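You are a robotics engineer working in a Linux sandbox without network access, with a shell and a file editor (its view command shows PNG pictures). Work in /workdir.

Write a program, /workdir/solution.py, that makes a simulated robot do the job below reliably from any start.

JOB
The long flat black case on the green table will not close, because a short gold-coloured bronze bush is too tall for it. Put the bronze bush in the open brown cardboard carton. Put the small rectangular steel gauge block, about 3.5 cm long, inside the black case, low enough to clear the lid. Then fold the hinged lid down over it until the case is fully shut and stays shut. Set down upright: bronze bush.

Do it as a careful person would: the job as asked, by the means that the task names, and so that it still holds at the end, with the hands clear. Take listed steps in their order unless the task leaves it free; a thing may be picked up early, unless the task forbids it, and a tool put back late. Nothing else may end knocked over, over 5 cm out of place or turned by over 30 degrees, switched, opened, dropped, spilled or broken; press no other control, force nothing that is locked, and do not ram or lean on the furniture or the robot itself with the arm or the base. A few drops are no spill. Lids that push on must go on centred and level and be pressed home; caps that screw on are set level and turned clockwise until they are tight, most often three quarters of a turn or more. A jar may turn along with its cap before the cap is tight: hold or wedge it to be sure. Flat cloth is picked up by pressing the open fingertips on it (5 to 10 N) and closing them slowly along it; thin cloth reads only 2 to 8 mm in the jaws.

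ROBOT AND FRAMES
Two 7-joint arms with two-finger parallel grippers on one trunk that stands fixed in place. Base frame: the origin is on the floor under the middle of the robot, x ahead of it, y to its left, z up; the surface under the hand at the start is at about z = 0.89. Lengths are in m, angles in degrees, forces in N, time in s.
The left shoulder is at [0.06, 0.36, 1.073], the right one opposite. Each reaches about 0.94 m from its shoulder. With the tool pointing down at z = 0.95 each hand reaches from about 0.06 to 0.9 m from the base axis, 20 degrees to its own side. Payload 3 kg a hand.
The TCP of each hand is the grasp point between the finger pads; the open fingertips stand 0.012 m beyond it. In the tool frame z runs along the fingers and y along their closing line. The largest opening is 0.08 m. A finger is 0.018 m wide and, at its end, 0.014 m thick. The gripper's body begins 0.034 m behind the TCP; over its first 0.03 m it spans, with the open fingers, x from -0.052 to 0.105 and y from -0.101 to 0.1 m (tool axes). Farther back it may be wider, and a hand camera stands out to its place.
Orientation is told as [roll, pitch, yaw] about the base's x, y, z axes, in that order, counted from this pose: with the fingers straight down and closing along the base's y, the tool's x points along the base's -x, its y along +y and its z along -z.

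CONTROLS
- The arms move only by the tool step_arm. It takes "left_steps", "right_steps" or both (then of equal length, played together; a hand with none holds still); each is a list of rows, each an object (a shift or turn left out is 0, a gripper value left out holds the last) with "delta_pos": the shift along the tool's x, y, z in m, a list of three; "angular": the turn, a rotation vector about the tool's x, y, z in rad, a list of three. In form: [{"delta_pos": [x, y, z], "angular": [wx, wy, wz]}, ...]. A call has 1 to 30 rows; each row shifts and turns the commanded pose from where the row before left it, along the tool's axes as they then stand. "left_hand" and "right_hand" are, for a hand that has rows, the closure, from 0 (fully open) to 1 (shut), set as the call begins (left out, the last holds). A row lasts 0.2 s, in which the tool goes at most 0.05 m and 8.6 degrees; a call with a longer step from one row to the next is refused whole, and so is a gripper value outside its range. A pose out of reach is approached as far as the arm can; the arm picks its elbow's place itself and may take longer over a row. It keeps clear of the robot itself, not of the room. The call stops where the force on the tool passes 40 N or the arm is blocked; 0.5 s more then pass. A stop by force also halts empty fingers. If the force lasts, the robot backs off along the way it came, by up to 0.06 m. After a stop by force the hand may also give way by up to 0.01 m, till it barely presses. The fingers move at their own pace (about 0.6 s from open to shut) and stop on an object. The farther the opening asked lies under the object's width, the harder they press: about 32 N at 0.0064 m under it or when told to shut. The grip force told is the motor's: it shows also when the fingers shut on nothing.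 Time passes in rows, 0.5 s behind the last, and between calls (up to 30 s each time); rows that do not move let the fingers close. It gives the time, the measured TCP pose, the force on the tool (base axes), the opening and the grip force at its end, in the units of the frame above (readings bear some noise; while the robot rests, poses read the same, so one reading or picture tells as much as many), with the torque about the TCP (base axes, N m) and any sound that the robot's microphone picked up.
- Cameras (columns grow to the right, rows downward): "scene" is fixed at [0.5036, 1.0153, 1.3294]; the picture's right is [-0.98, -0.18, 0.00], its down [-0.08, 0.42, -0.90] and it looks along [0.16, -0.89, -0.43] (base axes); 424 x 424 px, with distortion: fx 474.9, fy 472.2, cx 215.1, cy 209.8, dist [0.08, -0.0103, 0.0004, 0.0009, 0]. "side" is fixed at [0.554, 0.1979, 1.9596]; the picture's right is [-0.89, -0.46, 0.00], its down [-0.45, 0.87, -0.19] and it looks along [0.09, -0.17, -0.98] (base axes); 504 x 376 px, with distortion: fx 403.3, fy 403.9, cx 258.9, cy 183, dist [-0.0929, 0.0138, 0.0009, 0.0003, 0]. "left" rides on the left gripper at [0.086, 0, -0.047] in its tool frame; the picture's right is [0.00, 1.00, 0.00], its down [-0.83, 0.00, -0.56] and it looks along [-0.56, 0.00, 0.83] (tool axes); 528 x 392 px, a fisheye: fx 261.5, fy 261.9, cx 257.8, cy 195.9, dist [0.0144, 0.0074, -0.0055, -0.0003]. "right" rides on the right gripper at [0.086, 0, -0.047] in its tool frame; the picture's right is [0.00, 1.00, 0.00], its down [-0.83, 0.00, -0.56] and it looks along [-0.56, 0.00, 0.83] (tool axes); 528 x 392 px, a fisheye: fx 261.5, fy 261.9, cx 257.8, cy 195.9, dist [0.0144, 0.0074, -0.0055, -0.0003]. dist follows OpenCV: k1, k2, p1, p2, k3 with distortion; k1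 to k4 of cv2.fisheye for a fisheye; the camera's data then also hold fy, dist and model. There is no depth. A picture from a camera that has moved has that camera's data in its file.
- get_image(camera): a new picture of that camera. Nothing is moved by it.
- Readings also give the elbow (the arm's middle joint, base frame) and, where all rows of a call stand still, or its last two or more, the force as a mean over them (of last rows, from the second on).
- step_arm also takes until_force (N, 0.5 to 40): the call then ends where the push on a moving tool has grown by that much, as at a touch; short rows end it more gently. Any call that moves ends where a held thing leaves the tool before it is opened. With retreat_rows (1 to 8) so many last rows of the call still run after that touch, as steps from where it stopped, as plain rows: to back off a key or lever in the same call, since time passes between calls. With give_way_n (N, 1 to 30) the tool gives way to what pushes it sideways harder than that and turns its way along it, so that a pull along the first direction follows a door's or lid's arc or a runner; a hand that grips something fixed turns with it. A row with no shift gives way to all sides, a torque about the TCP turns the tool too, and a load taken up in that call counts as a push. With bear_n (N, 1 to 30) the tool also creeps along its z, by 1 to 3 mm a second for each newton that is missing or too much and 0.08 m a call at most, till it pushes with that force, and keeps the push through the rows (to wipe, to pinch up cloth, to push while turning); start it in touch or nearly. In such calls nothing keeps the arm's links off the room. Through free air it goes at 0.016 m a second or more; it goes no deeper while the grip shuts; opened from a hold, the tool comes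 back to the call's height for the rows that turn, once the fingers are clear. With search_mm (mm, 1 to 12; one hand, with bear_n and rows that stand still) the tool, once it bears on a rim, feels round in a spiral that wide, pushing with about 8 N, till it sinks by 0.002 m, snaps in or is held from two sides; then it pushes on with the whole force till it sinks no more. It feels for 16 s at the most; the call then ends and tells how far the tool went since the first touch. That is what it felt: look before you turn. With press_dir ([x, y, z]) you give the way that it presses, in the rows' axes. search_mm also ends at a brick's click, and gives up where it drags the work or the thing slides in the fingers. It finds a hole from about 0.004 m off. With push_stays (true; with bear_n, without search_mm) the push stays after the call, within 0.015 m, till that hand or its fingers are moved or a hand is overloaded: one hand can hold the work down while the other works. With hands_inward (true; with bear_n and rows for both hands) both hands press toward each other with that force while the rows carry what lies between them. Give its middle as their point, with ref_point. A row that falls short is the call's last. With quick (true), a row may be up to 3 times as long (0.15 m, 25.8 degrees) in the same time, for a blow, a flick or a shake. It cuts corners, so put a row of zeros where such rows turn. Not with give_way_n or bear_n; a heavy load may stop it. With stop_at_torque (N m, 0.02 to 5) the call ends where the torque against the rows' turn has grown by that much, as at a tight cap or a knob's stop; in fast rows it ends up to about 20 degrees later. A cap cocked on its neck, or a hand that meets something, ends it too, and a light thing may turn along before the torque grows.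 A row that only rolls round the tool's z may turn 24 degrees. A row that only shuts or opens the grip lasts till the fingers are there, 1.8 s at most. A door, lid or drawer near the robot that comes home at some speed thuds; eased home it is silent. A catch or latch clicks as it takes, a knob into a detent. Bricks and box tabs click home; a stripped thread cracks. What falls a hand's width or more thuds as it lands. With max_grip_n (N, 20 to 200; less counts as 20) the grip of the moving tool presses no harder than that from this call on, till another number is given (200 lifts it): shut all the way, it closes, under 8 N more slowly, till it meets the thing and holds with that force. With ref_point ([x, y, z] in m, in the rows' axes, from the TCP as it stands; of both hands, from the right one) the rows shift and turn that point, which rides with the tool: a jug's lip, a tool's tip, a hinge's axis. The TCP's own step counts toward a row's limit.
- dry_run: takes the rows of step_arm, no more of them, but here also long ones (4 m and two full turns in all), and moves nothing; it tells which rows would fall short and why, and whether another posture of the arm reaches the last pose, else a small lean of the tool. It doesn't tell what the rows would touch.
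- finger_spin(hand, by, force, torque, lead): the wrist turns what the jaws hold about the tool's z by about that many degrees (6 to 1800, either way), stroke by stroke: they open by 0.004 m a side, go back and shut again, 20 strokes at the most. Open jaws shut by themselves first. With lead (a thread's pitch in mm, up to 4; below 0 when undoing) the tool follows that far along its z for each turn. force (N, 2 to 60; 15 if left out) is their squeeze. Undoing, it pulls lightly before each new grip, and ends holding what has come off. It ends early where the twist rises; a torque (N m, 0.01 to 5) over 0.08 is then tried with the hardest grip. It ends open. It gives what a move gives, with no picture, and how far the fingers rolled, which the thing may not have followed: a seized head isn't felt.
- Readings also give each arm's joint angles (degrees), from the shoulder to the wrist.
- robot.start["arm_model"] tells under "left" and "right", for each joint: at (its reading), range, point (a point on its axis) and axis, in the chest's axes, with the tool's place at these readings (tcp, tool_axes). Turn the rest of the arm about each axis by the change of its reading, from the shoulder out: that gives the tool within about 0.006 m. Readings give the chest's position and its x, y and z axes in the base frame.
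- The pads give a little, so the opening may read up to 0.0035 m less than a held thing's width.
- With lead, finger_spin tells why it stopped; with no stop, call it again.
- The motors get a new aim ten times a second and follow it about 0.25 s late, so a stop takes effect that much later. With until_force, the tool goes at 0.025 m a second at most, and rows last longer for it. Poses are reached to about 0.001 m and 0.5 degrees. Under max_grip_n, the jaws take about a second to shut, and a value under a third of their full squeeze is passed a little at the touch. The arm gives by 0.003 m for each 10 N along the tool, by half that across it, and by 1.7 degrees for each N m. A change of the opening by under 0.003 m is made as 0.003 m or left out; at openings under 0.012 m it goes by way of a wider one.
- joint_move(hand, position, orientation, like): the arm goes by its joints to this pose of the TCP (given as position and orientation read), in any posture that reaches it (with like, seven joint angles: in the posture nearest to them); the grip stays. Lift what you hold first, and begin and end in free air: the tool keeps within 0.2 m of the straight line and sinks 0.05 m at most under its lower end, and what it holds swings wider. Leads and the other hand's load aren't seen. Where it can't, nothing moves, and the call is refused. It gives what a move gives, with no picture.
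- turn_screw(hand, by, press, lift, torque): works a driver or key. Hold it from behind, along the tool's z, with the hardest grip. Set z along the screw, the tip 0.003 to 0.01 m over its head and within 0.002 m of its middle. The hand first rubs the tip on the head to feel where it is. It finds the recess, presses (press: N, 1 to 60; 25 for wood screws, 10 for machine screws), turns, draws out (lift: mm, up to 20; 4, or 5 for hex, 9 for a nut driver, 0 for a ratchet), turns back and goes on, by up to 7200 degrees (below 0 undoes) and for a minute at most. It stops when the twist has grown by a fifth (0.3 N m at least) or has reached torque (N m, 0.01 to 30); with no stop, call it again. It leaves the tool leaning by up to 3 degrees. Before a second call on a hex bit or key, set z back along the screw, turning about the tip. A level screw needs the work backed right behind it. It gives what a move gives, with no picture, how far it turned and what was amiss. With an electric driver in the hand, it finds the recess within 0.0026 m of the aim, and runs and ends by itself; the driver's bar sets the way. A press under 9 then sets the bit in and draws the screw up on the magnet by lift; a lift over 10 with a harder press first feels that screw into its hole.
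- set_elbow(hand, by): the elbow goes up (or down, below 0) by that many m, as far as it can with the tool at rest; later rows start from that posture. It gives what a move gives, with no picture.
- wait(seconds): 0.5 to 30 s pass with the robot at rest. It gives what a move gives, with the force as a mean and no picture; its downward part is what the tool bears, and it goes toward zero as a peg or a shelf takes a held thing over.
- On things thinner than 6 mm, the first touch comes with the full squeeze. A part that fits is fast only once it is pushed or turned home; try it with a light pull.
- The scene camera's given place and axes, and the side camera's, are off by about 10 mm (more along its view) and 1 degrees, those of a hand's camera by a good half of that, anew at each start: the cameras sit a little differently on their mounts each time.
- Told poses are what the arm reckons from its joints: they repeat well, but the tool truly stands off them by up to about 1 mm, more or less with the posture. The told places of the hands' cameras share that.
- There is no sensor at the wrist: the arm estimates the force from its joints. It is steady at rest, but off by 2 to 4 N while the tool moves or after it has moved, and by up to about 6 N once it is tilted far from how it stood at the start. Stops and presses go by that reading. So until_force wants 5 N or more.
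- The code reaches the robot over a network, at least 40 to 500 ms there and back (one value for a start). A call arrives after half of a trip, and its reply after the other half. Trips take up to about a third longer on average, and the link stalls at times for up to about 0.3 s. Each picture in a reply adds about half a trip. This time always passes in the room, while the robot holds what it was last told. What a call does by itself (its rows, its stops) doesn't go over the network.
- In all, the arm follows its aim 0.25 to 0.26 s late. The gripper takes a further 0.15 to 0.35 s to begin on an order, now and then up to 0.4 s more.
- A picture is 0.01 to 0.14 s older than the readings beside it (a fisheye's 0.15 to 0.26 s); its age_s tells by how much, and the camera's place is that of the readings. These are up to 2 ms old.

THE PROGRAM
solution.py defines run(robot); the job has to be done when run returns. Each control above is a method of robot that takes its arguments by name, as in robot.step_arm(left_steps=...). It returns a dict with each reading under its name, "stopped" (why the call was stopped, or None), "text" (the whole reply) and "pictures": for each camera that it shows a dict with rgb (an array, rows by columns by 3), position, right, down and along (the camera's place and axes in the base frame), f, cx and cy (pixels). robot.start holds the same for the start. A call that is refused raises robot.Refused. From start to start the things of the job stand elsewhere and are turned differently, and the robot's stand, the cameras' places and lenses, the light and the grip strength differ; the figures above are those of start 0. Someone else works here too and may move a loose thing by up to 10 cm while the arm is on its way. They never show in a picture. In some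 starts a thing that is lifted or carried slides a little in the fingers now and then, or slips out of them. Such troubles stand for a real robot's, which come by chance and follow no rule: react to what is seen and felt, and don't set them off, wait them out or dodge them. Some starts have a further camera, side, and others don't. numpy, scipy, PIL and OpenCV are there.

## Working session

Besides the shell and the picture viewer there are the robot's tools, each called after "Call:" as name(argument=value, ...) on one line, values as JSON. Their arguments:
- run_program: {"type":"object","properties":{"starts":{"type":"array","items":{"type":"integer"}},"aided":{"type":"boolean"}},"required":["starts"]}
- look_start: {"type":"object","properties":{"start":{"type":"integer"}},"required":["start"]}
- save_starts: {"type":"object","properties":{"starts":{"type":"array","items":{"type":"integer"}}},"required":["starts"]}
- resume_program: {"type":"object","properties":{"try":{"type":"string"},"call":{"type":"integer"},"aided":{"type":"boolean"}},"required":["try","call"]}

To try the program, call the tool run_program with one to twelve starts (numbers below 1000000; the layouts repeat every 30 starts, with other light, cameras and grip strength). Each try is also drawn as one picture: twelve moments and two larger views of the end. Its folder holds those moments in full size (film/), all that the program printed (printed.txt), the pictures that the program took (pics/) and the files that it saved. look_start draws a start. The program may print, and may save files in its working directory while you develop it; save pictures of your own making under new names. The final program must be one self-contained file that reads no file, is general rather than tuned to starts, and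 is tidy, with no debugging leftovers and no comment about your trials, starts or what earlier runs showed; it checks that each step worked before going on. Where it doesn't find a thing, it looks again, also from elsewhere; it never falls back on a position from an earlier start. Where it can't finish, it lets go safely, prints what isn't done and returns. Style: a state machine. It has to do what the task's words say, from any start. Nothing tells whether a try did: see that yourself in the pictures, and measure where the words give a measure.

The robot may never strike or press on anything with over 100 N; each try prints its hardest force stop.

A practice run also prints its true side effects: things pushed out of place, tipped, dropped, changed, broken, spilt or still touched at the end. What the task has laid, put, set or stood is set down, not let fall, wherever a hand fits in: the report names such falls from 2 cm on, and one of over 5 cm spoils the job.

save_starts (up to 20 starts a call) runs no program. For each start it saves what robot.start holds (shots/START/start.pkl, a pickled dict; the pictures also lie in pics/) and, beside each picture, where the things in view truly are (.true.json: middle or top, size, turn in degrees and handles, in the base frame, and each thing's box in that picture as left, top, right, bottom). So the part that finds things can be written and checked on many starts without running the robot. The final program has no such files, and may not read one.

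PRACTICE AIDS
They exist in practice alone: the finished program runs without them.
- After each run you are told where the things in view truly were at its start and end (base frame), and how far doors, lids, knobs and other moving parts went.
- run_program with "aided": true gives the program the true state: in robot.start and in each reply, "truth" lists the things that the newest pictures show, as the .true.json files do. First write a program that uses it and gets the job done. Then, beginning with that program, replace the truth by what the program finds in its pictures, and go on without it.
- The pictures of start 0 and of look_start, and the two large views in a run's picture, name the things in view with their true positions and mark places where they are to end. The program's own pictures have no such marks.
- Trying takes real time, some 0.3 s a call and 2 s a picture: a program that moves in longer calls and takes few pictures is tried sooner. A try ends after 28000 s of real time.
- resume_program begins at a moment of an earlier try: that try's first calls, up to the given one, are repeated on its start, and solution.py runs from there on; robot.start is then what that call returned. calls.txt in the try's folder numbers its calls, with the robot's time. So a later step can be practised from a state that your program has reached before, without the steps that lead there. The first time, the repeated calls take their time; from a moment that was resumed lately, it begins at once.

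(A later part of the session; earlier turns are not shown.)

Call:
run_program(starts=[78,70,41,55,51,53,54,57], aided=true)

```text
start 78: the program ran to its end; ended at 334 s after 107 calls; force stops 0; side effects: none; picture: runs/011_start78/film.png
truly, at the start (base frame, m): bronze bush middle [0.659, -0.065, 0.906], turned 90.0 degrees; parts carton top [0.691, 0.157, 0.893], turned -176.0 degrees; gauge block middle [0.899, 0.025, 0.897], turned -140.0 degrees; gauge case top [0.659, -0.065, 0.894], turned 93.0 degrees; gauge case lid middle [0.664, -0.134, 0.955], turned to 105.0 degrees (shut 0.0, open 105.0); open parts carton middle [0.691, 0.157, 0.92], turned -176.0 degrees; red clipboard clip middle [0.573, -0.182, 0.901], turned to -0.0 degrees (shut 0.0, open 28.0); red clipboard middle [0.559, -0.313, 0.896], turned 84.0 degrees; job list sheet middle [0.559, -0.325, 0.893], its own corners [[0.441, -0.45, 0.893], [0.65, -0.47, 0.893], [0.677, -0.201, 0.893], [0.468, -0.181, 0.893]], 100% lying open; marker pen middle [0.79, 0.169, 0.902], turned -153.0 degrees; black gauge case middle [0.659, -0.065, 0.899], turned 93.0 degrees
truly, at the end (base frame, m): bronze bush middle [0.649, 0.177, 0.905], turned 125.0 degrees; parts carton top [0.694, 0.187, 0.893], turned -168.0 degrees; gauge block middle [0.655, -0.053, 0.901], turned 171.0 degrees; gauge case top [0.659, -0.065, 0.894], turned 93.0 degrees; gauge case lid middle [0.661, -0.065, 0.914], turned to -0.0 degrees (shut 0.0, open 105.0); job list sheet middle [0.559, -0.325, 0.893], its own corners [[0.441, -0.45, 0.893], [0.65, -0.47, 0.893], [0.677, -0.201, 0.893], [0.468, -0.181, 0.893]], 100% lying open; red clipboard middle [0.559, -0.313, 0.896], turned 84.0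 degrees
truly, parts that move: gauge case lid turns from 0 (shut) to 105 (open) degrees: 105 at the start, -0 to 105 on the way, -0 at the end; red clipboard clip turns from 0 (shut) to 28 (open) degrees: -0 at the start, -0 to -0 on the way, -0 at the end
grasp: the bronze bush is no longer where it was
The job is done.
t 333.6 pictures 34 surveys 2

start 70: the program ran to its end; ended at 202 s after 66 calls; force stops 0; side effects: none; picture: runs/011_start70/film.png
truly, at the start (base frame, m): bronze bush middle [0.659, -0.065, 0.906], turned 90.0 degrees; parts carton top [0.638, 0.397, 0.893], turned -105.0 degrees; gauge block middle [0.835, 0.081, 0.897], turned -98.0 degrees; gauge case top [0.659, -0.065, 0.894], turned 93.0 degrees; gauge case lid middle [0.664, -0.134, 0.955], turned to 105.0 degrees (shut 0.0, open 105.0); red clipboard clip middle [0.573, -0.182, 0.901], turned to -0.0 degrees (shut 0.0, open 28.0); red clipboard middle [0.559, -0.312, 0.896], turned 84.0 degrees; job list sheet middle [0.559, -0.325, 0.893], its own corners [[0.441, -0.449, 0.893], [0.65, -0.47, 0.893], [0.677, -0.201, 0.893], [0.468, -0.181, 0.893]], 100% lying open; black gauge case middle [0.659, -0.065, 0.899], turned 93.0 degrees; packing list sheet middle [0.861, -0.341, 0.89], its own corners [[0.943, -0.185, 0.89], [0.73, -0.223, 0.891], [0.778, -0.497, 0.89], [0.991, -0.46, 0.89]], 100% lying open; stores slip middle [0.859, -0.098, 0.89], its own corners [[0.912, -0.146, 0.89], [0.896, -0.037, 0.89], [0.807, -0.049, 0.89], [0.823, -0.158, 0.89]], 100% lying open; open parts carton middle [0.638, 0.397, 0.92], turned -105.0 degrees
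truly, at the end (base frame, m): bronze bush middle [0.622, 0.353, 0.905], turned 109.0 degrees; parts carton top [0.638, 0.397, 0.893], turned -105.0 degrees; gauge block middle [0.657, -0.066, 0.901], turned -177.0 degrees; gauge case top [0.659, -0.065, 0.894], turned 93.0 degrees; gauge case lid middle [0.661, -0.065, 0.914], turned to -0.0 degrees (shut 0.0, open 105.0); job list sheet middle [0.559, -0.325, 0.893], its own corners [[0.441, -0.449, 0.893], [0.65, -0.47, 0.893], [0.677, -0.201, 0.893], [0.468, -0.181, 0.893]], 100% lying open; open parts carton middle [0.638, 0.397, 0.92], turned -105.0 degrees; marker pen middle [0.659, 0.495, 0.902], turned -82.0 degrees; red clipboard middle [0.559, -0.312, 0.896], turned 84.0 degrees
truly, parts that move: gauge case lid turns from 0 (shut) to 105 (open) degrees: 105 at the start, -0 to 105 on the way, -0 at the end; red clipboard clip turns from 0 (shut) to 28 (open) degrees: -0 at the start, -0 to -0 on the way, -0 at the end
The job is done.
t 202.4 pictures 22 surveys 1

start 41: the program ran to its end; ended at 321 s after 119 calls; force stops 0; side effects: none; picture: runs/011_start41/film.png
truly, at the start (base frame, m): bronze bush middle [0.42, -0.513, 0.906], turned 45.0 degrees; parts carton top [0.745, -0.139, 0.893], turned 1.0 degrees; gauge block middle [0.632, -0.492, 0.897], turned -151.0 degrees; gauge case top [0.42, -0.513, 0.894], turned 48.0 degrees; gauge case lid middle [0.375, -0.564, 0.955], turned to 105.0 degrees (shut 0.0, open 105.0); black gauge case middle [0.42, -0.513, 0.899], turned 48.0 degrees; red clipboard clip middle [0.276, -0.534, 0.901], turned to -0.0 degrees (shut 0.0, open 28.0); marker pen middle [0.645, -0.146, 0.902], turned 24.0 degrees; red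 clipboard middle [0.174, -0.616, 0.896], turned 39.0 degrees; job list sheet middle [0.165, -0.625, 0.893], its own corners [[-0.006, -0.63, 0.893], [0.127, -0.792, 0.893], [0.336, -0.621, 0.893], [0.203, -0.459, 0.893]], 100% lying open; stores slip middle [0.538, -0.677, 0.89], its own corners [[0.541, -0.748, 0.89], [0.607, -0.66, 0.89], [0.535, -0.606, 0.89], [0.469, -0.694, 0.89]], 100% lying open; open parts carton middle [0.745, -0.139, 0.92], turned 1.0 degrees
truly, at the end (base frame, m): bronze bush middle [0.792, -0.138, 0.905], turned -38.0 degrees; parts carton top [0.745, -0.139, 0.893], turned 1.0 degrees; gauge block middle [0.417, -0.514, 0.901], turned 161.0 degrees; gauge case top [0.42, -0.513, 0.894], turned 48.0 degrees; gauge case lid middle [0.421, -0.514, 0.914], turned to -0.0 degrees (shut 0.0, open 105.0); black gauge case middle [0.42, -0.513, 0.899], turned 48.0 degrees; red clipboard clip middle [0.276, -0.534, 0.901], turned to -0.0 degrees (shut 0.0, open 28.0); stores slip middle [0.538, -0.677, 0.89], its own corners [[0.541, -0.748, 0.89], [0.607, -0.66, 0.89], [0.535, -0.606, 0.89], [0.469, -0.694, 0.89]], 100% lying open; red clipboard middle [0.174, -0.616, 0.896], turned 39.0 degrees; job list sheet middle [0.165, -0.625, 0.893], its own corners [[-0.006, -0.63, 0.893], [0.127, -0.792, 0.893], [0.336, -0.621, 0.893], [0.203, -0.459, 0.893]], 100% lying open; lid middle [0.657, -0.828, 1.09], turned 45.0 degrees
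truly, parts that move: gauge case lid turns from 0 (shut) to 105 (open) degrees: 105 at the start, -0 to 105 on the way, -0 at the end; red clipboard clip turns from 0 (shut) to 28 (open) degrees: -0 at the start, -0 to -0 on the way, -0 at the end
grasp: the jaws have not got the bronze bush
carry: the part has slipped out of the fingers
grasp: the part has slipped out of the fingers
grasp: the gauge block is no longer where it was
grasp: the gauge block is no longer where it was
The job is done.
t 321.1 pictures 40 surveys 1

start 55: the program ran to its end; ended at 423 s after 134 calls; force stops 0; side effects: gauge block was let fall 5 cm into its place; picture: runs/011_start55/film.png
truly, at the start (base frame, m): bronze bush middle [0.659, -0.165, 0.906], turned 90.0 degrees; parts carton top [0.666, 0.236, 0.893], turned 130.0 degrees; gauge block middle [0.756, -0.249, 0.897], turned 90.0 degrees; gauge case top [0.659, -0.165, 0.894], turned 93.0 degrees; gauge case lid middle [0.664, -0.234, 0.955], turned to 105.0 degrees (shut 0.0, open 105.0); open parts carton middle [0.666, 0.236, 0.92], turned 130.0 degrees; marker pen middle [0.734, 0.163, 0.902], turned 153.0 degrees; red clipboard clip middle [0.573, -0.282, 0.901], turned to -0.0 degrees (shut 0.0, open 28.0); red clipboard middle [0.559, -0.412, 0.896], turned 84.0 degrees; job list sheet middle [0.559, -0.425, 0.893], its own corners [[0.441, -0.549, 0.893], [0.65, -0.57, 0.893], [0.677, -0.301, 0.893], [0.468, -0.281, 0.893]], 100% lying open; black gauge case middle [0.659, -0.165, 0.899], turned 93.0 degrees
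truly, at the end (base frame, m): bronze bush middle [0.635, 0.245, 0.905], turned -147.0 degrees; parts carton top [0.666, 0.236, 0.893], turned 130.0 degrees; gauge block middle [0.658, -0.168, 0.898], turned -81.0 degrees; gauge case top [0.66, -0.165, 0.894], turned 93.0 degrees; gauge case lid middle [0.661, -0.165, 0.914], turned to -0.0 degrees (shut 0.0, open 105.0); job list sheet middle [0.559, -0.425, 0.893], its own corners [[0.441, -0.549, 0.893], [0.65, -0.57, 0.893], [0.677, -0.301, 0.893], [0.468, -0.281, 0.893]], 100% lying open; red clipboard middle [0.559, -0.412, 0.896], turned 84.0 degrees
truly, parts that move: gauge case lid turns from 0 (shut) to 105 (open) degrees: 105 at the start, -0 to 105 on the way, -0 at the end; red clipboard clip turns from 0 (shut) to 28 (open) degrees: -0 at the start, -0 to -0 on the way, -0 at the end
grasp: the bronze bush is no longer where it was
carry: the part has slipped out of the fingers
grasp: the hand was stopped on its way
recover: the part has slipped out of the fingers
set_down: the part has slipped out of the fingers
The job is done.
t 423.1 pictures 35 surveys 1

start 51: the program ran to its end; ended at 206 s after 67 calls; force stops 0; side effects: none; picture: runs/011_start51/film.png
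truly, at the start (base frame, m): bronze bush middle [0.659, -0.065, 0.906], turned 90.0 degrees; parts carton top [0.612, 0.34, 0.893], turned 93.0 degrees; gauge block middle [0.907, 0.147, 0.897], turned 177.0 degrees; gauge case top [0.659, -0.065, 0.894], turned 93.0 degrees; gauge case lid middle [0.664, -0.134, 0.955], turned to 105.0 degrees (shut 0.0, open 105.0); red clipboard clip middle [0.573, -0.182, 0.901], turned to -0.0 degrees (shut 0.0, open 28.0); marker pen middle [0.623, 0.241, 0.902], turned 117.0 degrees; open parts carton middle [0.612, 0.34, 0.92], turned 93.0 degrees; red clipboard middle [0.559, -0.313, 0.896], turned 84.0 degrees; job list sheet middle [0.559, -0.325, 0.893], its own corners [[0.441, -0.45, 0.893], [0.65, -0.47, 0.893], [0.677, -0.201, 0.893], [0.468, -0.181, 0.893]], 100% lying open; black gauge case middle [0.659, -0.065, 0.899], turned 93.0 degrees; stores slip middle [0.859, -0.098, 0.89], its own corners [[0.912, -0.146, 0.89], [0.896, -0.037, 0.89], [0.807, -0.05, 0.89], [0.823, -0.159, 0.89]], 100% lying open; packing list sheet middle [0.86, -0.342, 0.89], its own corners [[0.943, -0.185, 0.89], [0.73, -0.223, 0.891], [0.778, -0.498, 0.89], [0.991, -0.46, 0.89]], 100% lying open
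truly, at the end (base frame, m): bronze bush middle [0.607, 0.386, 0.905], turned 1.0 degrees; parts carton top [0.612, 0.34, 0.893], turned 93.0 degrees; gauge block middle [0.655, -0.068, 0.901], turned 69.0 degrees; gauge case top [0.659, -0.066, 0.894], turned 93.0 degrees; gauge case lid middle [0.661, -0.066, 0.914], turned to -0.0 degrees (shut 0.0, open 105.0); job list sheet middle [0.559, -0.325, 0.893], its own corners [[0.441, -0.45, 0.893], [0.65, -0.47, 0.893], [0.677, -0.201, 0.893], [0.468, -0.181, 0.893]], 100% lying open; open parts carton middle [0.612, 0.34, 0.92], turned 93.0 degrees; red clipboard middle [0.559, -0.313, 0.896], turned 84.0 degrees
truly, parts that move: gauge case lid turns from 0 (shut) to 105 (open) degrees: 105 at the start, -0 to 105 on the way, -0 at the end; red clipboard clip turns from 0 (shut) to 28 (open) degrees: -0 at the start, -0 to -0 on the way, -0 at the end
The job is done.
t 206.3 pictures 22 surveys 1

start 53: the program ran to its end; ended at 225 s after 73 calls; force stops 0; side effects: none; picture: runs/011_start53/film.png
truly, at the start (base frame, m): bronze bush middle [0.659, -0.015, 0.906], turned 90.0 degrees; parts carton top [0.78, 0.474, 0.893], turned -82.0 degrees; gauge block middle [0.662, 0.073, 0.897], turned 98.0 degrees; gauge case top [0.659, -0.015, 0.894], turned 93.0 degrees; gauge case lid middle [0.664, -0.084, 0.955], turned to 105.0 degrees (shut 0.0, open 105.0); red clipboard clip middle [0.573, -0.132, 0.901], turned to -0.0 degrees (shut 0.0, open 28.0); red clipboard middle [0.559, -0.263, 0.896], turned 84.0 degrees; job list sheet middle [0.559, -0.275, 0.893], its own corners [[0.441, -0.4, 0.893], [0.65, -0.42, 0.893], [0.677, -0.151, 0.893], [0.468, -0.131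, 0.893]], 100% lying open; black gauge case middle [0.659, -0.015, 0.899], turned 93.0 degrees; open parts carton middle [0.78, 0.474, 0.92], turned -82.0 degrees; packing list sheet middle [0.86, -0.292, 0.89], its own corners [[0.943, -0.135, 0.89], [0.73, -0.173, 0.891], [0.778, -0.448, 0.89], [0.991, -0.41, 0.89]], 100% lying open; stores slip middle [0.859, -0.048, 0.89], its own corners [[0.912, -0.096, 0.89], [0.896, 0.013, 0.89], [0.807, 0.0, 0.89], [0.823, -0.109, 0.89]], 100% lying open; lid middle [1.051, -0.071, 1.09], turned 90.0 degrees
truly, at the end (base frame, m): bronze bush middle [0.77, 0.425, 0.905], turned -172.0 degrees; parts carton top [0.78, 0.474, 0.893], turned -82.0 degrees; gauge block middle [0.655, -0.018, 0.901], turned 95.0 degrees; gauge case top [0.659, -0.016, 0.894], turned 93.0 degrees; gauge case lid middle [0.661, -0.015, 0.914], turned to -0.0 degrees (shut 0.0, open 105.0)
truly, parts that move: gauge case lid turns from 0 (shut) to 105 (open) degrees: 105 at the start, -0 to 105 on the way, -0 at the end; red clipboard clip turns from 0 (shut) to 28 (open) degrees: -0 at the start, -0 to -0 on the way, -0 at the end
grasp: the bronze bush is no longer where it was
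The job is done.
t 225.4 pictures 25 surveys 1

start 54: the program ran to its end; ended at 329 s after 110 calls; force stops 0; side effects: none; picture: runs/011_start54/film.png
truly, at the start (base frame, m): bronze bush middle [0.709, -0.065, 0.906], turned 90.0 degrees; parts carton top [0.636, 0.251, 0.893], turned 93.0 degrees; gauge block middle [0.708, 0.027, 0.897], turned 8.0 degrees; gauge case top [0.709, -0.065, 0.894], turned 93.0 degrees; gauge case lid middle [0.714, -0.134, 0.955], turned to 105.0 degrees (shut 0.0, open 105.0); open parts carton middle [0.636, 0.251, 0.92], turned 93.0 degrees; marker pen middle [0.647, 0.152, 0.902], turned 116.0 degrees; job list sheet middle [0.609, -0.325, 0.893], its own corners [[0.491, -0.45, 0.893], [0.7, -0.47, 0.893], [0.727, -0.201, 0.893], [0.518, -0.181, 0.893]], 100% lying open; red clipboard middle [0.609, -0.313, 0.896], turned 84.0 degrees; red clipboard clip middle [0.623, -0.182, 0.901], turned to -0.0 degrees (shut 0.0, open 28.0); black gauge case middle [0.709, -0.065, 0.899], turned 93.0 degrees
truly, at the end (base frame, m): bronze bush middle [0.616, 0.271, 0.905], turned -151.0 degrees; parts carton top [0.636, 0.251, 0.893], turned 93.0 degrees; gauge block middle [0.711, -0.065, 0.901], turned -22.0 degrees; gauge case top [0.709, -0.066, 0.894], turned 93.0 degrees; gauge case lid middle [0.711, -0.066, 0.914], turned to -0.0 degrees (shut 0.0, open 105.0)
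truly, parts that move: gauge case lid turns from 0 (shut) to 105 (open) degrees: 105 at the start, -0 to 105 on the way, -0 at the end; red clipboard clip turns from 0 (shut) to 28 (open) degrees: -0 at the start, -0 to -0 on the way, -0 at the end
grasp: the part has slipped out of the fingers
grasp: the part has slipped out of the fingers
carry: the part has slipped out of the fingers
The job is done.
t 329.2 pictures 31 surveys 1

start 57: the program ran to its end; ended at 195 s after 66 calls; force stops 0; side effects: none; picture: runs/011_start57/film.png
truly, at the start (base frame, m): bronze bush middle [0.659, -0.015, 0.906], turned 90.0 degrees; parts carton top [0.682, 0.243, 0.893], turned 8.0 degrees; gauge block middle [0.769, 0.081, 0.897], turned -54.0 degrees; gauge case top [0.659, -0.015, 0.894], turned 93.0 degrees; gauge case lid middle [0.664, -0.084, 0.955], turned to 105.0 degrees (shut 0.0, open 105.0); job list sheet middle [0.559, -0.275, 0.893], its own corners [[0.441, -0.399, 0.893], [0.65, -0.42, 0.893], [0.677, -0.151, 0.893], [0.468, -0.131, 0.893]], 100% lying open; red clipboard middle [0.559, -0.262, 0.896], turned 84.0 degrees; red clipboard clip middle [0.573, -0.132, 0.901], turned to -0.0 degrees (shut 0.0, open 28.0); marker pen middle [0.584, 0.225, 0.902], turned 31.0 degrees; open parts carton middle [0.682, 0.243, 0.92], turned 8.0 degrees; black gauge case middle [0.659, -0.015, 0.899], turned 93.0 degrees; packing list sheet middle [0.861, -0.291, 0.89], its own corners [[0.943, -0.135, 0.89], [0.73, -0.173, 0.891], [0.778, -0.447, 0.89], [0.991, -0.41, 0.89]], 100% lying open
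truly, at the end (base frame, m): bronze bush middle [0.732, 0.252, 0.905], turned -131.0 degrees; parts carton top [0.682, 0.243, 0.893], turned 8.0 degrees; gauge block middle [0.656, -0.017, 0.901], turned -178.0 degrees; gauge case top [0.659, -0.015, 0.894], turned 93.0 degrees; gauge case lid middle [0.661, -0.015, 0.914], turned to -0.0 degrees (shut 0.0, open 105.0)
truly, parts that move: gauge case lid turns from 0 (shut) to 105 (open) degrees: 105 at the start, -0 to 105 on the way, -0 at the end; red clipboard clip turns from 0 (shut) to 28 (open) degrees: -0 at the start, -0 to -0 on the way, -0 at the end
The job is done.
t 195.4 pictures 22 surveys 1
```

```bash
cd /workdir && cat > brief.sh <<'E'
#!/bin/bash
# brief.sh RUN [t]
f=runs/$1/log.txt
if [ -n "$2" ]; then grep -v "picture\|cpu" $f; else grep -v "^      t\|picture\|cpu" $f; fi | sed -e "s/('e case'[^)]*),\?//; s/('carton'[^)]*),\?//; s/('se lid'[^)]*),\?//" | cut -c1-210
E
chmod +x brief.sh; ./brief.sh 011_start55 t | awk '/step 1/{f=1} f' | head -150
```

```text
SEARCH step 1
    search [('Block[0.7557, -0.2479, 178.75, 0.89, 0.014]', 0.83), ('Block[0.9196, -0.2715, 90.0, 0.89, 0.014]', 0.33), ('Block[0.6517, -0.1705, 108.75, 0.894, 0.014]', 0.18)]
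INSPECT step 1
      t172.5 l 27 [0.3866, 0.512, 1.2503] [0.0, -0.2, -0.3] F [0.2, 1.5, 2.0] w 0.0802 j7 -22.8 el1.38  
      t179.2 r 30 [0.757, -0.178, 1.0241] [0.0, -0.1, 89.6] F [0.7, -0.7, 0.2] w 0.0794 j7 -62.7 el1.27  
      t180.1 r 1 [0.757, -0.178, 1.0242] [0.0, -0.1, 89.6] F [0.4, -0.7, 0.1] w 0.0794 j7 -62.7 el1.28  
      t184.0 r 14 [0.7562, -0.2876, 1.0735] [-0.2, -11.8, 90.1] F [1.5, 2.2, 1.1] w 0.0794 j7 -78.3 el1.30  
    search [('Block[0.7552, -0.2479, 181.25, 0.89, 0.014]', 0.8), ('Block[0.853, -0.3047, 8.75, 0.89, 0.009]', 0.52), ('Block[0.7797, -0.1979, 0.0, 0.894, 0.014]', -1.0)]
    truth [('e bush', [0.635, 0.245, 0.905], -147.0, 0), (' block', [0.756, -0.249, 0.897], 90.0, 0),   ]
PLAN step 1
GRASP step 1
    grip right [ 0.7553 -0.2519  0.908 ] closing 1 lean -35->-35 open 0.057 skew 0 cost 1.70 direct True
      t191.8 r 30 [0.7561, -0.2838, 1.0197] [-0.4, 34.9, -88.9] F [1.0, -0.5, -0.4] w 0.0566 j7 77.4 el1.30  
      t193.7 r 6 [0.7561, -0.2843, 0.9677] [-0.2, 34.9, -88.6] F [2.7, 1.9, 1.5] w 0.0566 j7 75.1 el1.28  
    confirm Block[0.7552, -0.2479, 181.25, 0.89, 0.014] -1.0
      t197.6 r 6 [0.7554, -0.2513, 0.9084] [0.0, 35.2, -88.8] F [1.3, 1.9, 0.6] w 0.0566 j7 73.9 el1.26  
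      t199.6 r 2 [0.7554, -0.2513, 0.9085] [0.0, 35.2, -88.8] F [1.1, 1.9, 0.5] w 0.0338 j7 73.9 el1.26  
      t202.1 r 9 [0.7563, -0.2834, 0.9675] [0.0, 35.2, -88.8] F [0.3, 0.0, 0.2] w 0.0338 j7 74.7 el1.28  
CARRY step 1
      t208.9 r 30 [0.6673, -0.1477, 1.0597] [-11.1, 26.6, 70.1] F [-0.3, 1.5, -0.4] w 0.0338 j7 -31.9 el1.32  
      t210.6 r 10 [0.6555, -0.1304, 1.0513] [0.0, 35.4, 93.1] F [-0.7, 0.9, 0.4] w 0.0 j7 -48.5 el1.31 stopped in row 6 (right hand): the held thing left the tool; the comma thud
    !! Setback('the part has slipped out of the fingers')
RECOVER step 1
      t211.7 r 2 [0.6554, -0.1304, 1.0515] [-0.1, 35.3, 93.1] F [-1.2, 1.2, -0.2] w 0.0 j7 -48.5 el1.31  
INSPECT step 1
      t215.5 r 12 [0.6287, -0.0584, 1.0044] [0.1, 15.3, 109.9] F [1.5, 0.7, 0.8] w 0.0802 j7 -59.8 el1.32  
      t219.2 r 13 [0.6482, -0.1093, 1.0284] [0.0, -12.0, 110.3] F [0.8, 2.7, 0.3] w 0.0802 j7 -82.7 el1.33  
    search [('Block[0.667, -0.1368, 17.5, 0.894, 0.009]', 0.82), ('Block[0.5395, -0.1168, 76.25, 0.89, 0.014]', 0.21), ('Block[0.5415, -0.2064, 0.0, 0.894, 0.014]', -1.0)]
    truth [('e bush', [0.635, 0.245, 0.905], -147.0, 0), (' block', [0.667, -0.139, 0.898], 91.0, 90),   ]
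PLAN step 1
      t227.2 r 30 [0.3851, -0.5122, 1.2474] [0.1, 0.0, -0.3] F [1.7, 0.8, -0.3] w 0.0802 j7 -42.3 el1.36  
      t228.1 r 1 [0.3849, -0.5123, 1.2475] [0.1, 0.0, -0.3] F [1.1, 0.5, 0.2] w 0.0802 j7 -42.3 el1.36  
GRASP step 1
    grip left [ 0.6672 -0.1408  0.9103] closing 4 lean 9->9 open 0.059 skew 0 cost 1.63 direct True
      t235.2 l 30 [0.6135, -0.0108, 1.0301] [-1.1, -6.9, -77.4] F [-1.7, 1.8, 1.0] w 0.0589 j7 -43.4 el1.34  
      t237.8 l 10 [0.6664, -0.1315, 0.9784] [-0.1, -9.0, -86.2] F [-2.4, 0.6, 2.4] w 0.0589 j7 -44.9 el1.23  
    confirm Block[0.6681, -0.1383, 16.25, 0.894, 0.009] 0.88
      t241.8 l 6 [0.6667, -0.1405, 0.9104] [-0.1, -9.0, -86.7] F [0.0, 2.4, 2.4] w 0.0589 j7 -45.1 el1.20  
      t243.8 l 2 [0.6668, -0.1405, 0.9106] [-0.1, -9.0, -86.7] F [-0.1, 2.6, 2.3] w 0.0357 j7 -45.1 el1.20  
      t246.2 l 9 [0.6663, -0.1326, 0.9789] [-0.1, -9.0, -86.7] F [-0.8, 0.4, 4.1] w 0.0255 j7 -45.4 el1.23 stopped in row 9 (left hand): the held thing left the tool; the comman 
    !! Setback('the hand was stopped on its way')
RECOVER step 1
      t247.3 l 2 [0.6662, -0.1327, 0.9799] [-0.1, -9.0, -86.7] F [-1.2, 1.8, 2.9] w 0.0 j7 -45.4 el1.23  
    !! Setback('the part has slipped out of the fingers')
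RECOVER step 1
      t248.3 l 2 [0.6662, -0.1327, 0.9798] [-0.1, -9.0, -86.7] F [-1.2, 1.8, 2.9] w 0.0 j7 -45.4 el1.23  
INSPECT step 1
      t256.0 l 30 [0.4382, 0.3915, 1.199] [-1.8, -1.1, -25.3] F [-0.9, 2.1, 1.8] w 0.0802 j7 -32.0 el1.38  
      t258.7 l 10 [0.3861, 0.5125, 1.2497] [0.2, -0.1, 0.0] F [-2.9, 1.2, 1.6] w 0.0802 j7 -21.8 el1.38  
      t265.4 r 30 [0.6984, -0.0936, 1.0026] [0.0, 14.9, 49.9] F [0.1, 0.2, 1.5] w 0.0802 j7 -8.7 el1.23  
      t266.6 r 3 [0.6983, -0.0936, 1.0038] [0.0, 14.9, 49.8] F [-0.1, 0.1, 1.3] w 0.0802 j7 -8.7 el1.24  
      t273.0 r 26 [0.6445, -0.1295, 1.0274] [0.3, -12.2, 170.0] F [0.9, 0.8, 0.9] w 0.0802 j7 -121.0 el1.24  
    search [('Block[0.6635, -0.1439, 20.0, 0.894, 0.009]', 0.8), ('Block[0.5398, -0.1127, 90.0, 0.89, 0.014]', 0.24), ('Block[0.6143, -0.0607, -11.25, 0.89, 0.014]', 0.1)]
    truth [('e bush', [0.635, 0.245, 0.905], -147.0, 0), (' block', [0.663, -0.146, 0.898], -87.0, 90),   ]
PLAN step 1
      t280.9 r 30 [0.3975, -0.4963, 1.2391] [0.0, 0.3, 8.9] F [0.6, 0.7, 1.2] w 0.0802 j7 0.9 el1.32  
      t282.8 r 6 [0.3863, -0.5135, 1.2486] [0.3, -0.2, 0.1] F [2.5, 0.7, 0.3] w 0.0802 j7 8.5 el1.31  
GRASP step 1
    grip left [ 0.6635 -0.144   0.9103] closing 6 lean 9->9 open 0.059 skew 0 cost 1.03 direct True
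      t289.9 l 30 [0.6102, -0.0148, 1.0326] [-0.9, -7.3, -75.2] F [-0.6, 4.4, 1.3] w 0.0589 j7 -40.7 el1.34  
      t292.6 l 10 [0.6629, -0.1364, 0.9827] [-0.1, -9.0, -84.0] F [-1.5, 1.7, 2.0] w 0.0589 j7 -42.1 el1.23  
    confirm Block[0.6642, -0.1447, 16.25, 0.894, 0.009] 0.87
      t296.6 l 6 [0.6625, -0.1444, 0.9099] [-0.1, -9.0, -84.0] F [0.0, 1.0, 0.8] w 0.0589 j7 -41.7 el1.20  
      t298.7 l 2 [0.6631, -0.144, 0.9098] [0.1, -9.2, -84.1] F [2.0, 1.3, 1.0] w 0.035 j7 -41.8 el1.21  
      t301.2 l 9 [0.6624, -0.1355, 0.9796] [-0.2, -8.9, -84.0] F [-0.3, 1.1, 1.9] w 0.035 j7 -42.1 el1.23  
CARRY step 1
      t303.7 l 9 [0.6573, -0.1574, 0.9797] [0.2, -9.3, -86.9] F [-0.3, 2.7, 0.4] w 0.035 j7 -43.5 el1.22  
SET_DOWN step 1
      t306.0 l 5 [0.6567, -0.1635, 0.9424] [-0.2, -8.9, -86.8] F [-1.3, 1.1, 3.4] w 0.0 j7 -43.2 el1.20 stopped in row 3 (left hand): the held thing left the tool; the comman 
    !! Setback('the part has slipped out of the fingers')
RECOVER step 1
      t307.7 l 5 [0.6564, -0.1577, 0.98] [-0.2, -8.9, -86.8] F [-1.7, 2.3, 0.9] w 0.0 j7 -43.4 el1.22  
INSPECT step 1
      t315.1 l 30 [0.4432, 0.3703, 1.1928] [-1.6, -1.0, -28.6] F [-0.4, 2.3, 0.7] w 0.0794 j7 -32.5 el1.39  
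      t318.0 l 11 [0.3862, 0.5119, 1.2504] [0.2, -0.2, -0.3] F [-3.5, 0.3, 1.5] w 0.0794 j7 -21.8 el1.38  
      t324.7 r 30 [0.7053, -0.1046, 1.0036] [0.0, 15.0, 49.9] F [1.0, 2.1, 1.2] w 0.0802 j7 -41.2 el1.23  
      t325.7 r 2 [0.7052, -0.1047, 1.0036] [0.0, 15.0, 49.9] F [0.8, 1.9, 1.4] w 0.0802 j7 -41.3 el1.23  
      t329.1 r 11 [0.6718, -0.1466, 1.0124] [0.0, 0.0, 50.2] F [-0.1, 0.3, 0.6] w 0.0802 j7 -47.8 el1.32  
    search [('Block[0.6553, -0.1615, 157.5, 0.894, 0.009]', 0.8), ('Block[0.5827, -0.2095, 0.0, 0.894, 0.014]', -1.0), ('Block[0.8067, -0.1555, 0.0, 0.89, 0.014]', -1.0)]
    truth [('e bush', [0.635, 0.245, 0.905], -147.0, 0), (' block', [0.655, -0.163, 0.898], -89.0, 90),   ]
PLAN step 1
      t337.1 r 30 [0.3856, -0.5117, 1.2501] [-0.1, 0.2, 0.0] F [1.8, 1.6, 1.8] w 0.0802 j7 9.7 el1.31  
GRASP step 1
    grip left [ 0.6553 -0.1615  0.9112] closing -22 lean 18->18 open 0.057 skew 0 cost 0.66 direct True
      t344.2 l 30 [0.6123, -0.0219, 1.0303] [-3.5, -14.3, -98.7] F [-0.9, 0.6, 2.3] w 0.0574 j7 -71.8 el1.33  
      t346.9 l 10 [0.6647, -0.1452, 0.9788] [-0.4, -18.3, -112.0] F [-1.7, 2.1, 3.1] w 0.0574 j7 -77.1 el1.21  
    confirm Block[0.6572, -0.1615, 160.0, 0.894, 0.009] 0.77
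      t350.9 l 6 [0.6552, -0.1615, 0.9115] [0.4, -18.1, -112.7] F [-1.0, 0.1, 2.5] w 0.0574 j7 -77.6 el1.19  
      t352.9 l 2 [0.6551, -0.1615, 0.9114] [0.3, -18.1, -112.7] F [-1.1, 0.1, 2.5] w 0.0338 j7 -77.6 el1.19  
      t355.4 l 9 [0.6627, -0.1459, 0.9785] [-0.2, -17.8, -112.6] F [-1.0, 1.1, 0.7] w 0.0338 j7 -77.1 el1.21  
CARRY step 1
      t358.9 l 14 [0.6528, -0.1497, 0.9785] [0.5, -18.2, -75.2] F [0.3, 1.9, 1.2] w 0.0338 j7 -40.1 el1.26  
SET_DOWN step 1
      t362.2 l 5 [0.6571, -0.166, 0.9258] [-0.2, -18.0, -75.0] F [0.1, 1.9, 0.8] w 0.0338 j7 -39.7 el1.23  
      t365.6 l 14 [0.6575, -0.1663, 0.9113] [-0.2, -18.0, -75.0] F [-0.3, 1.7, 3.5] w 0.0338 j7 -39.8 el1.22 stopped in row 14 (left hand): the force on the tool changed by as muc 
      t367.1 l 2 [0.6575, -0.1664, 0.9112] [-0.2, -18.0, -75.0] F [-0.3, 1.8, 2.9] w 0.0566 j7 -39.8 el1.22  
      t369.6 l 9 [0.6523, -0.1496, 0.9786] [-0.2, -18.0, -74.5] F [1.7, 1.4, 0.7] w 0.0566 j7 -39.3 el1.26  
INSPECT step 1
      t376.8 l 30 [0.4371, 0.3874, 1.199] [-2.4, -2.2, -24.2] F [-2.2, 0.8, 0.3] w 0.0798 j7 -27.5 el1.38  
      t379.5 l 10 [0.3866, 0.5115, 1.25] [0.3, -0.3, -0.4] F [-0.6, 1.2, 0.7] w 0.0798 j7 -18.4 el1.38  
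      t386.2 r 30 [0.7074, -0.1076, 1.0036] [0.1, 15.0, 50.0] F [0.8, 1.5, 0.0] w 0.0802 j7 -41.9 el1.23  
      t387.3 r 2 [0.7073, -0.1077, 1.0038] [0.1, 15.0, 50.0] F [0.8, 1.4, 0.1] w 0.0802 j7 -41.9 el1.23  
      t390.6 r 11 [0.6718, -0.149, 1.0129] [-0.1, 0.2, 50.1] F [0.1, 0.8, 0.2] w 0.0802 j7 -48.5 el1.32  
    search [('Block[0.6568, -0.1672, 13.75, 0.894, 0.014]', 0.79), ('Block[0.7735, -0.1963, 0.0, 0.894, 0.014]', -1.0), ('Block[0.8075, -0.1583, 0.0, 0.89, 0.014]', -1.0)]
    truth [('e bush', [0.635, 0.245, 0.905], -147.0, 0), (' block', [0.658, -0.168, 0.898], -87.0, 90),   ]
SHUT_LID step 2
      t395.7 r 17 [0.6628, -0.2823, 1.0493] [-0.2, -0.2, 93.1] F [1.5, 0.6, 0.2] w 0.0 j7 -97.8 el1.36  
      t406.2 r 24 [0.6572, -0.1464, 0.9486] [0.2, 0.1, 93.0] F [1.7, 2.6, 1.5] w 0.0 j7 -90.3 el1.31  
      t407.7 r 4 [0.657, -0.1461, 0.9374] [0.2, 0.0, 93.0] F [0.3, 1.2, 3.7] w 0.0 j7 -90.9 el1.31  
      t408.8 r 2 [0.657, -0.1456, 0.9356] [0.1, 0.0, 93.0] F [-0.9, 1.2, 6.2] w 0.0 j7 -91.1 el1.31  
      t409.9 r 2 [0.6573, -0.1455, 0.9321] [0.1, 0.0, 93.1] F [-1.4, 1.5, 6.7] w 0.0 j7 -91.2 el1.31  click
      t412.1 r 8 [0.657, -0.1464, 1.0085] [0.2, 0.0, 92.6] F [0.0, -0.4, 0.5] w 0.0 j7 -87.2 el1.33  
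CHECK_LID step 2
      t416.1 r 13 [0.6574, -0.087, 1.0963] [0.1, 15.1, 90.2] F [1.8, 1.1, 1.6] w 0.0802 j7 -73.6 el1.31  
    truth [('e bush', [0.635, 0.245, 0.905], -147.0, 0), (' block', [0.658, -0.168, 0.898], -81.0, 90),   ]
END step 3
      t423.1 r 30 [0.3852, -0.5112, 1.2496] [-0.2, -0.2, 0.0] F [0.8, 0.4, 0.0] w 0.0802 j7 9.5 el1.31  
```

```bash
cd /workdir && ./brief.sh 011_start41 | cut -c1-180; ./brief.sh 011_start54 | cut -c1-180 | grep -v "search\|^INSPECT\|^PLAN"
```

```text
SURVEY step 0
    search [('Block[0.632, -0.492, 120.0, 0.89, 0.014]', 0.83), ('Block[0.6762, -0.8153, 103.75, 0.89, 0.009]', 0.41), ('Block[0.65, -0.7958, 33.75, 0.89, 0.014]', 0.4)]
    Case[0.417, -0.513, 317.625, 105.0] Carton[0.741, -0.137, 0.75]
    truth [('e bush', [0.42, -0.513, 0.906], 45.0, 0), (' block', [0.632, -0.492, 0.897], -151.0, 0),   ]
SEARCH step 0
    search [('Bush[0.419, -0.5121, 25.0, 0.894, 1.0, 0.0]', 0.83), ('Bush[0.4194, -0.5126, 15.0, 0.894, 1.0, 0.0]', 0.82), ('Bush[0.5755, -0.1654, 185.0, 0.893, 0.0, 0.0]', 0.7)]
INSPECT step 0
    search [('Bush[0.4198, -0.5122, 15.0, 0.894, 1.0, 0.0]', 0.87)]
    truth [('e bush', [0.42, -0.513, 0.906], 45.0, 0), (' block', [0.632, -0.492, 0.897], -151.0, 0),   ]
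PLAN step 0
GRASP step 0
    grip right [ 0.4198 -0.5122  0.92  ] closing -30 lean 0->0 open 0.047 skew 0 cost 0.56 direct True
    confirm Bush[0.4194, -0.5137, 34.3874, 0.894, 1.0, 1.0] 0.91
    !! Setback('the jaws have not got the bronze bush')
RECOVER step 0
INSPECT step 0
    search [('Bush[0.3571, -0.4816, -7.5, 0.894, 1.0, 0.0]', 0.86)]
    truth [('e bush', [0.357, -0.482, 0.907], 45.0, 0), (' block', [0.632, -0.492, 0.897], -151.0, 0),   ]
PLAN step 0
GRASP step 0
    grip right [ 0.3571 -0.4816  0.9138] closing -30 lean 14->14 open 0.047 skew 0 cost 0.22 direct True
    confirm Bush[0.3571, -0.4816, 76.1127, 0.894, 1.0, 1.0] -1.0
CARRY step 0
    !! Setback('the part has slipped out of the fingers')
RECOVER step 0
INSPECT step 0
    search [('Bush[0.5324, -0.3481, 13.75, 0.89, 1.0, 0.0]', 0.81), ('Bush[0.5896, -0.2175, 10.0, 0.89, 0.0, 0.0]', 0.13), ('Bush[0.5731, -0.1805, 0.0, 0.893, 1.0, 0.0]', -1.0)]
    truth [('e bush', [0.532, -0.348, 0.903], 135.0, 0), (' block', [0.632, -0.492, 0.897], -151.0, 0),   ]
TELL_ENDS step 0
PLAN step 0
GRASP step 0
    grip right [ 0.5324 -0.3481  0.9094] closing 10 lean -10->-10 open 0.047 skew 0 cost 0.11 direct True
    confirm Bush[0.5324, -0.3481, 115.4585, 0.89, 1.0, 1.0] 0.68
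CARRY step 0
SET_DOWN step 0
INSPECT step 0
    search [('Bush[0.7903, -0.1383, -1.25, 0.893, 1.0, 0.0]', 0.86), ('Bush[0.7621, -0.2133, 152.5, 0.893, 0.0, 0.0]', 0.57)]
    truth [('e bush', [0.792, -0.138, 0.905], -38.0, 0), (' block', [0.632, -0.492, 0.897], -151.0, 0),   ]
SEARCH step 1
    search [('Block[0.632, -0.492, 120.0, 0.89, 0.014]', 0.83), ('Block[0.6762, -0.8153, 103.75, 0.89, 0.009]', 0.41), ('Block[0.65, -0.7958, 33.75, 0.89, 0.014]', 0.4)]
INSPECT step 1
    search [('Block[0.6309, -0.4925, 120.0, 0.89, 0.014]', 0.8), ('Block[0.6556, -0.374, 47.5, 0.89, 0.014]', 0.12)]
    truth [('e bush', [0.792, -0.138, 0.905], -38.0, 0), (' block', [0.632, -0.492, 0.897], -151.0, 0),   ]
PLAN step 1
GRASP step 1
    grip right [ 0.6309 -0.4925  0.9072] closing 30 lean 18->18 open 0.031 skew 0 cost 0.16 direct True
    confirm Block[0.6309, -0.4917, 117.5, 0.89, 0.014] 0.86
    !! Setback('the part has slipped out of the fingers')
RECOVER step 1
INSPECT step 1
    search [('Block[0.6285, -0.4884, 120.0, 0.89, 0.014]', 0.8), ('Block[0.6455, -0.3699, 28.75, 0.89, 0.014]', 0.17), ('Block[0.5221, -0.5755, 62.5, 0.894, 0.014]', 0.15)]
    truth [('e bush', [0.792, -0.138, 0.905], -38.0, 0), (' block', [0.629, -0.489, 0.897], -149.0, 0),   ]
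PLAN step 1
GRASP step 1
    grip right [ 0.6285 -0.4884  0.9072] closing 30 lean 18->18 open 0.031 skew 0 cost 0.16 direct True
    confirm Block[0.6285, -0.4884, 120.0, 0.89, 0.014] 0.87
CARRY step 1
SET_DOWN step 1
INSPECT step 1
    search [('Block[0.2997, -0.6366, 38.75, 0.89, 0.009]', 0.82), ('Block[0.4167, -0.513, 71.25, 0.894, 0.014]', 0.79), ('Block[0.3571, -0.3878, -20.0, 0.89, 0.014]', 0.33)]
    truth [('e bush', [0.792, -0.138, 0.905], -38.0, 0), (' block', [0.417, -0.513, 0.901], 162.0, 0),   ]
PLAN step 1
GRASP step 1
    grip right [ 0.2997 -0.6366  0.9072] closing 129 lean 18->18 open 0.036 skew 0 cost 0.16 direct True
    confirm Block[0.3023, -0.6388, 41.25, 0.89, 0.009] 0.02
    !! Setback('the gauge block is no longer where it was')
RECOVER step 1
INSPECT step 1
    search [('Block[0.3098, -0.5631, 47.5, 0.89, 0.014]', 0.42), ('Block[0.4497, -0.6306, 0.0, 0.89, 0.014]', -1.0)]
    truth [('e bush', [0.792, -0.138, 0.905], -38.0, 0), (' block', [0.417, -0.513, 0.901], 162.0, 0),   ]
PLAN step 1
GRASP step 1
    grip right [ 0.3044 -0.569   0.9077] closing 138 lean 25->25 open 0.031 skew 0 cost 0.51 direct True
    confirm Block[0.3128, -0.5661, 47.5, 0.89, 0.014] 0.07
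    !! Setback('the gauge block is no longer where it was')
RECOVER step 1
INSPECT step 1
    search [('Block[0.4159, -0.5132, 70.0, 0.894, 0.014]', 0.87), ('Block[0.4158, -0.5133, 70.0, 0.894, 0.014]', 0.87), ('Block[0.3659, -0.6865, 148.75, 0.89, 0.009]', 0.35)]
    truth [('e bush', [0.792, -0.138, 0.905], -38.0, 0), (' block', [0.417, -0.513, 0.901], 162.0, 0),   ]
SHUT_LID step 2
CHECK_LID step 2
    truth [('e bush', [0.792, -0.138, 0.905], -38.0, 0), (' block', [0.417, -0.514, 0.901], 161.0, 0),   ]
END step 3
SURVEY step 0
    Case[0.711, -0.0675, 2.625, 105.0] Carton[0.634, 0.2465, 93.1875]
    truth [('e bush', [0.709, -0.065, 0.906], 90.0, 0), (' block', [0.708, 0.027, 0.897], 8.0, 0),   ]
SEARCH step 0
    truth [('e bush', [0.709, -0.065, 0.906], 90.0, 0), (' block', [0.708, 0.027, 0.897], 8.0, 0),   ]
GRASP step 0
    grip left [ 0.7094 -0.0654  0.9138] closing -20 lean 14->14 open 0.047 skew 0 cost 0.22 direct True
    confirm Bush[0.7094, -0.0669, 154.2256, 0.894, 1.0, 1.0] 0.94
CARRY step 0
SET_DOWN step 0
    truth [('e bush', [0.616, 0.271, 0.905], -151.0, 0), (' block', [0.708, 0.027, 0.897], 8.0, 0),   ]
SEARCH step 1
    truth [('e bush', [0.616, 0.271, 0.905], -151.0, 0), (' block', [0.708, 0.027, 0.897], 8.0, 0),   ]
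GRASP step 1
    grip right [0.7086 0.0269 0.9072] closing -170 lean 18->18 open 0.031 skew 0 cost 0.16 direct True
    confirm Block[0.7071, 0.0265, 97.5, 0.89, 0.014] 0.82
    !! Setback('the part has slipped out of the fingers')
RECOVER step 1
    truth [('e bush', [0.616, 0.271, 0.905], -151.0, 0), (' block', [0.708, 0.008, 0.897], 12.0, 0),   ]
GRASP step 1
    grip left [0.7058 0.015  0.9063] closing 11 lean 9->9 open 0.031 skew 0 cost 0.24 direct True
    confirm Block[0.7088, 0.0068, 100.0, 0.89, 0.014] 0.83
    !! Setback('the part has slipped out of the fingers')
RECOVER step 1
    truth [('e bush', [0.616, 0.271, 0.905], -151.0, 0), (' block', [0.703, 0.028, 0.897], 24.0, 0),   ]
GRASP step 1
    grip right [0.7041 0.0273 0.9072] closing -154 lean 18->18 open 0.031 skew 0 cost 0.16 direct True
    confirm Block[0.7026, 0.0277, 113.75, 0.89, 0.014] 0.84
CARRY step 1
    !! Setback('the part has slipped out of the fingers')
RECOVER step 1
    truth [('e bush', [0.616, 0.271, 0.905], -151.0, 0), (' block', [0.649, 0.046, 0.897], -171.0, 180),   ]
GRASP step 1
    grip left [0.6496 0.0395 0.9078] closing 3 lean -28->-28 open 0.038 skew -8 cost 0.70 direct True
    confirm Block[0.6495, 0.0477, 101.25, 0.89, 0.014] 0.75
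CARRY step 1
SET_DOWN step 1
    truth [('e bush', [0.616, 0.271, 0.905], -151.0, 0), (' block', [0.711, -0.065, 0.901], -22.0, 180),   ]
SHUT_LID step 2
CHECK_LID step 2
    truth [('e bush', [0.616, 0.271, 0.905], -151.0, 0), (' block', [0.711, -0.065, 0.901], -22.0, 180),   ]
END step 3
```

```bash
cd /workdir && ls && wc -l src/*.py && cat build.sh && cat brief.sh
```

```text
__pycache__
brief.sh
build.sh
camlib.py
collect.py
data
dev.py
devlog.py
ed.py
exp1.py
exp2.py
exp3.py
exp_base.py
lay.py
mont.py
pics
runs
shots
solution.py
src
start0
summ.py
t_12.py
t_18.py
t_18b.py
t_18c.py
t_18d.py
t_all.py
t_b.py
t_bottle.py
t_c.py
t_cal.py
t_crop.py
t_crop2.py
t_e.py
t_fall.py
t_find.py
t_flip.py
t_g2.py
t_glint.py
t_grain.py
t_look.py
t_part.py
t_plan.py
t_post.py
t_shade.py
t_show.py
t_tray.py
  144 src/p1_head.py
  236 src/p2_view.py
  384 src/p3_things.py
  222 src/p4_scene.py
  205 src/p5_arm.py
  227 src/p6_plan.py
  360 src/p7_job.py
 1778 total
#!/bin/bash
cd /workdir; cat src/p*.py > solution.py
if [ "$1" != final ]; then cat devlog.py >> solution.py; fi
if [ -n "$2" ]; then cat $2 >> solution.py; fi
python3 -m py_compile solution.py && wc -l solution.py
#!/bin/bash
# brief.sh RUN [t]
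f=runs/$1/log.txt
if [ -n "$2" ]; then grep -v "picture\|cpu" $f; else grep -v "^      t\|picture\|cpu" $f; fi | sed -e "s/('e case'[^)]*),\?//; s/('carton'[^)]*),\?//; s/('se lid'[^)]*),\?//" | cut -c1-210
```

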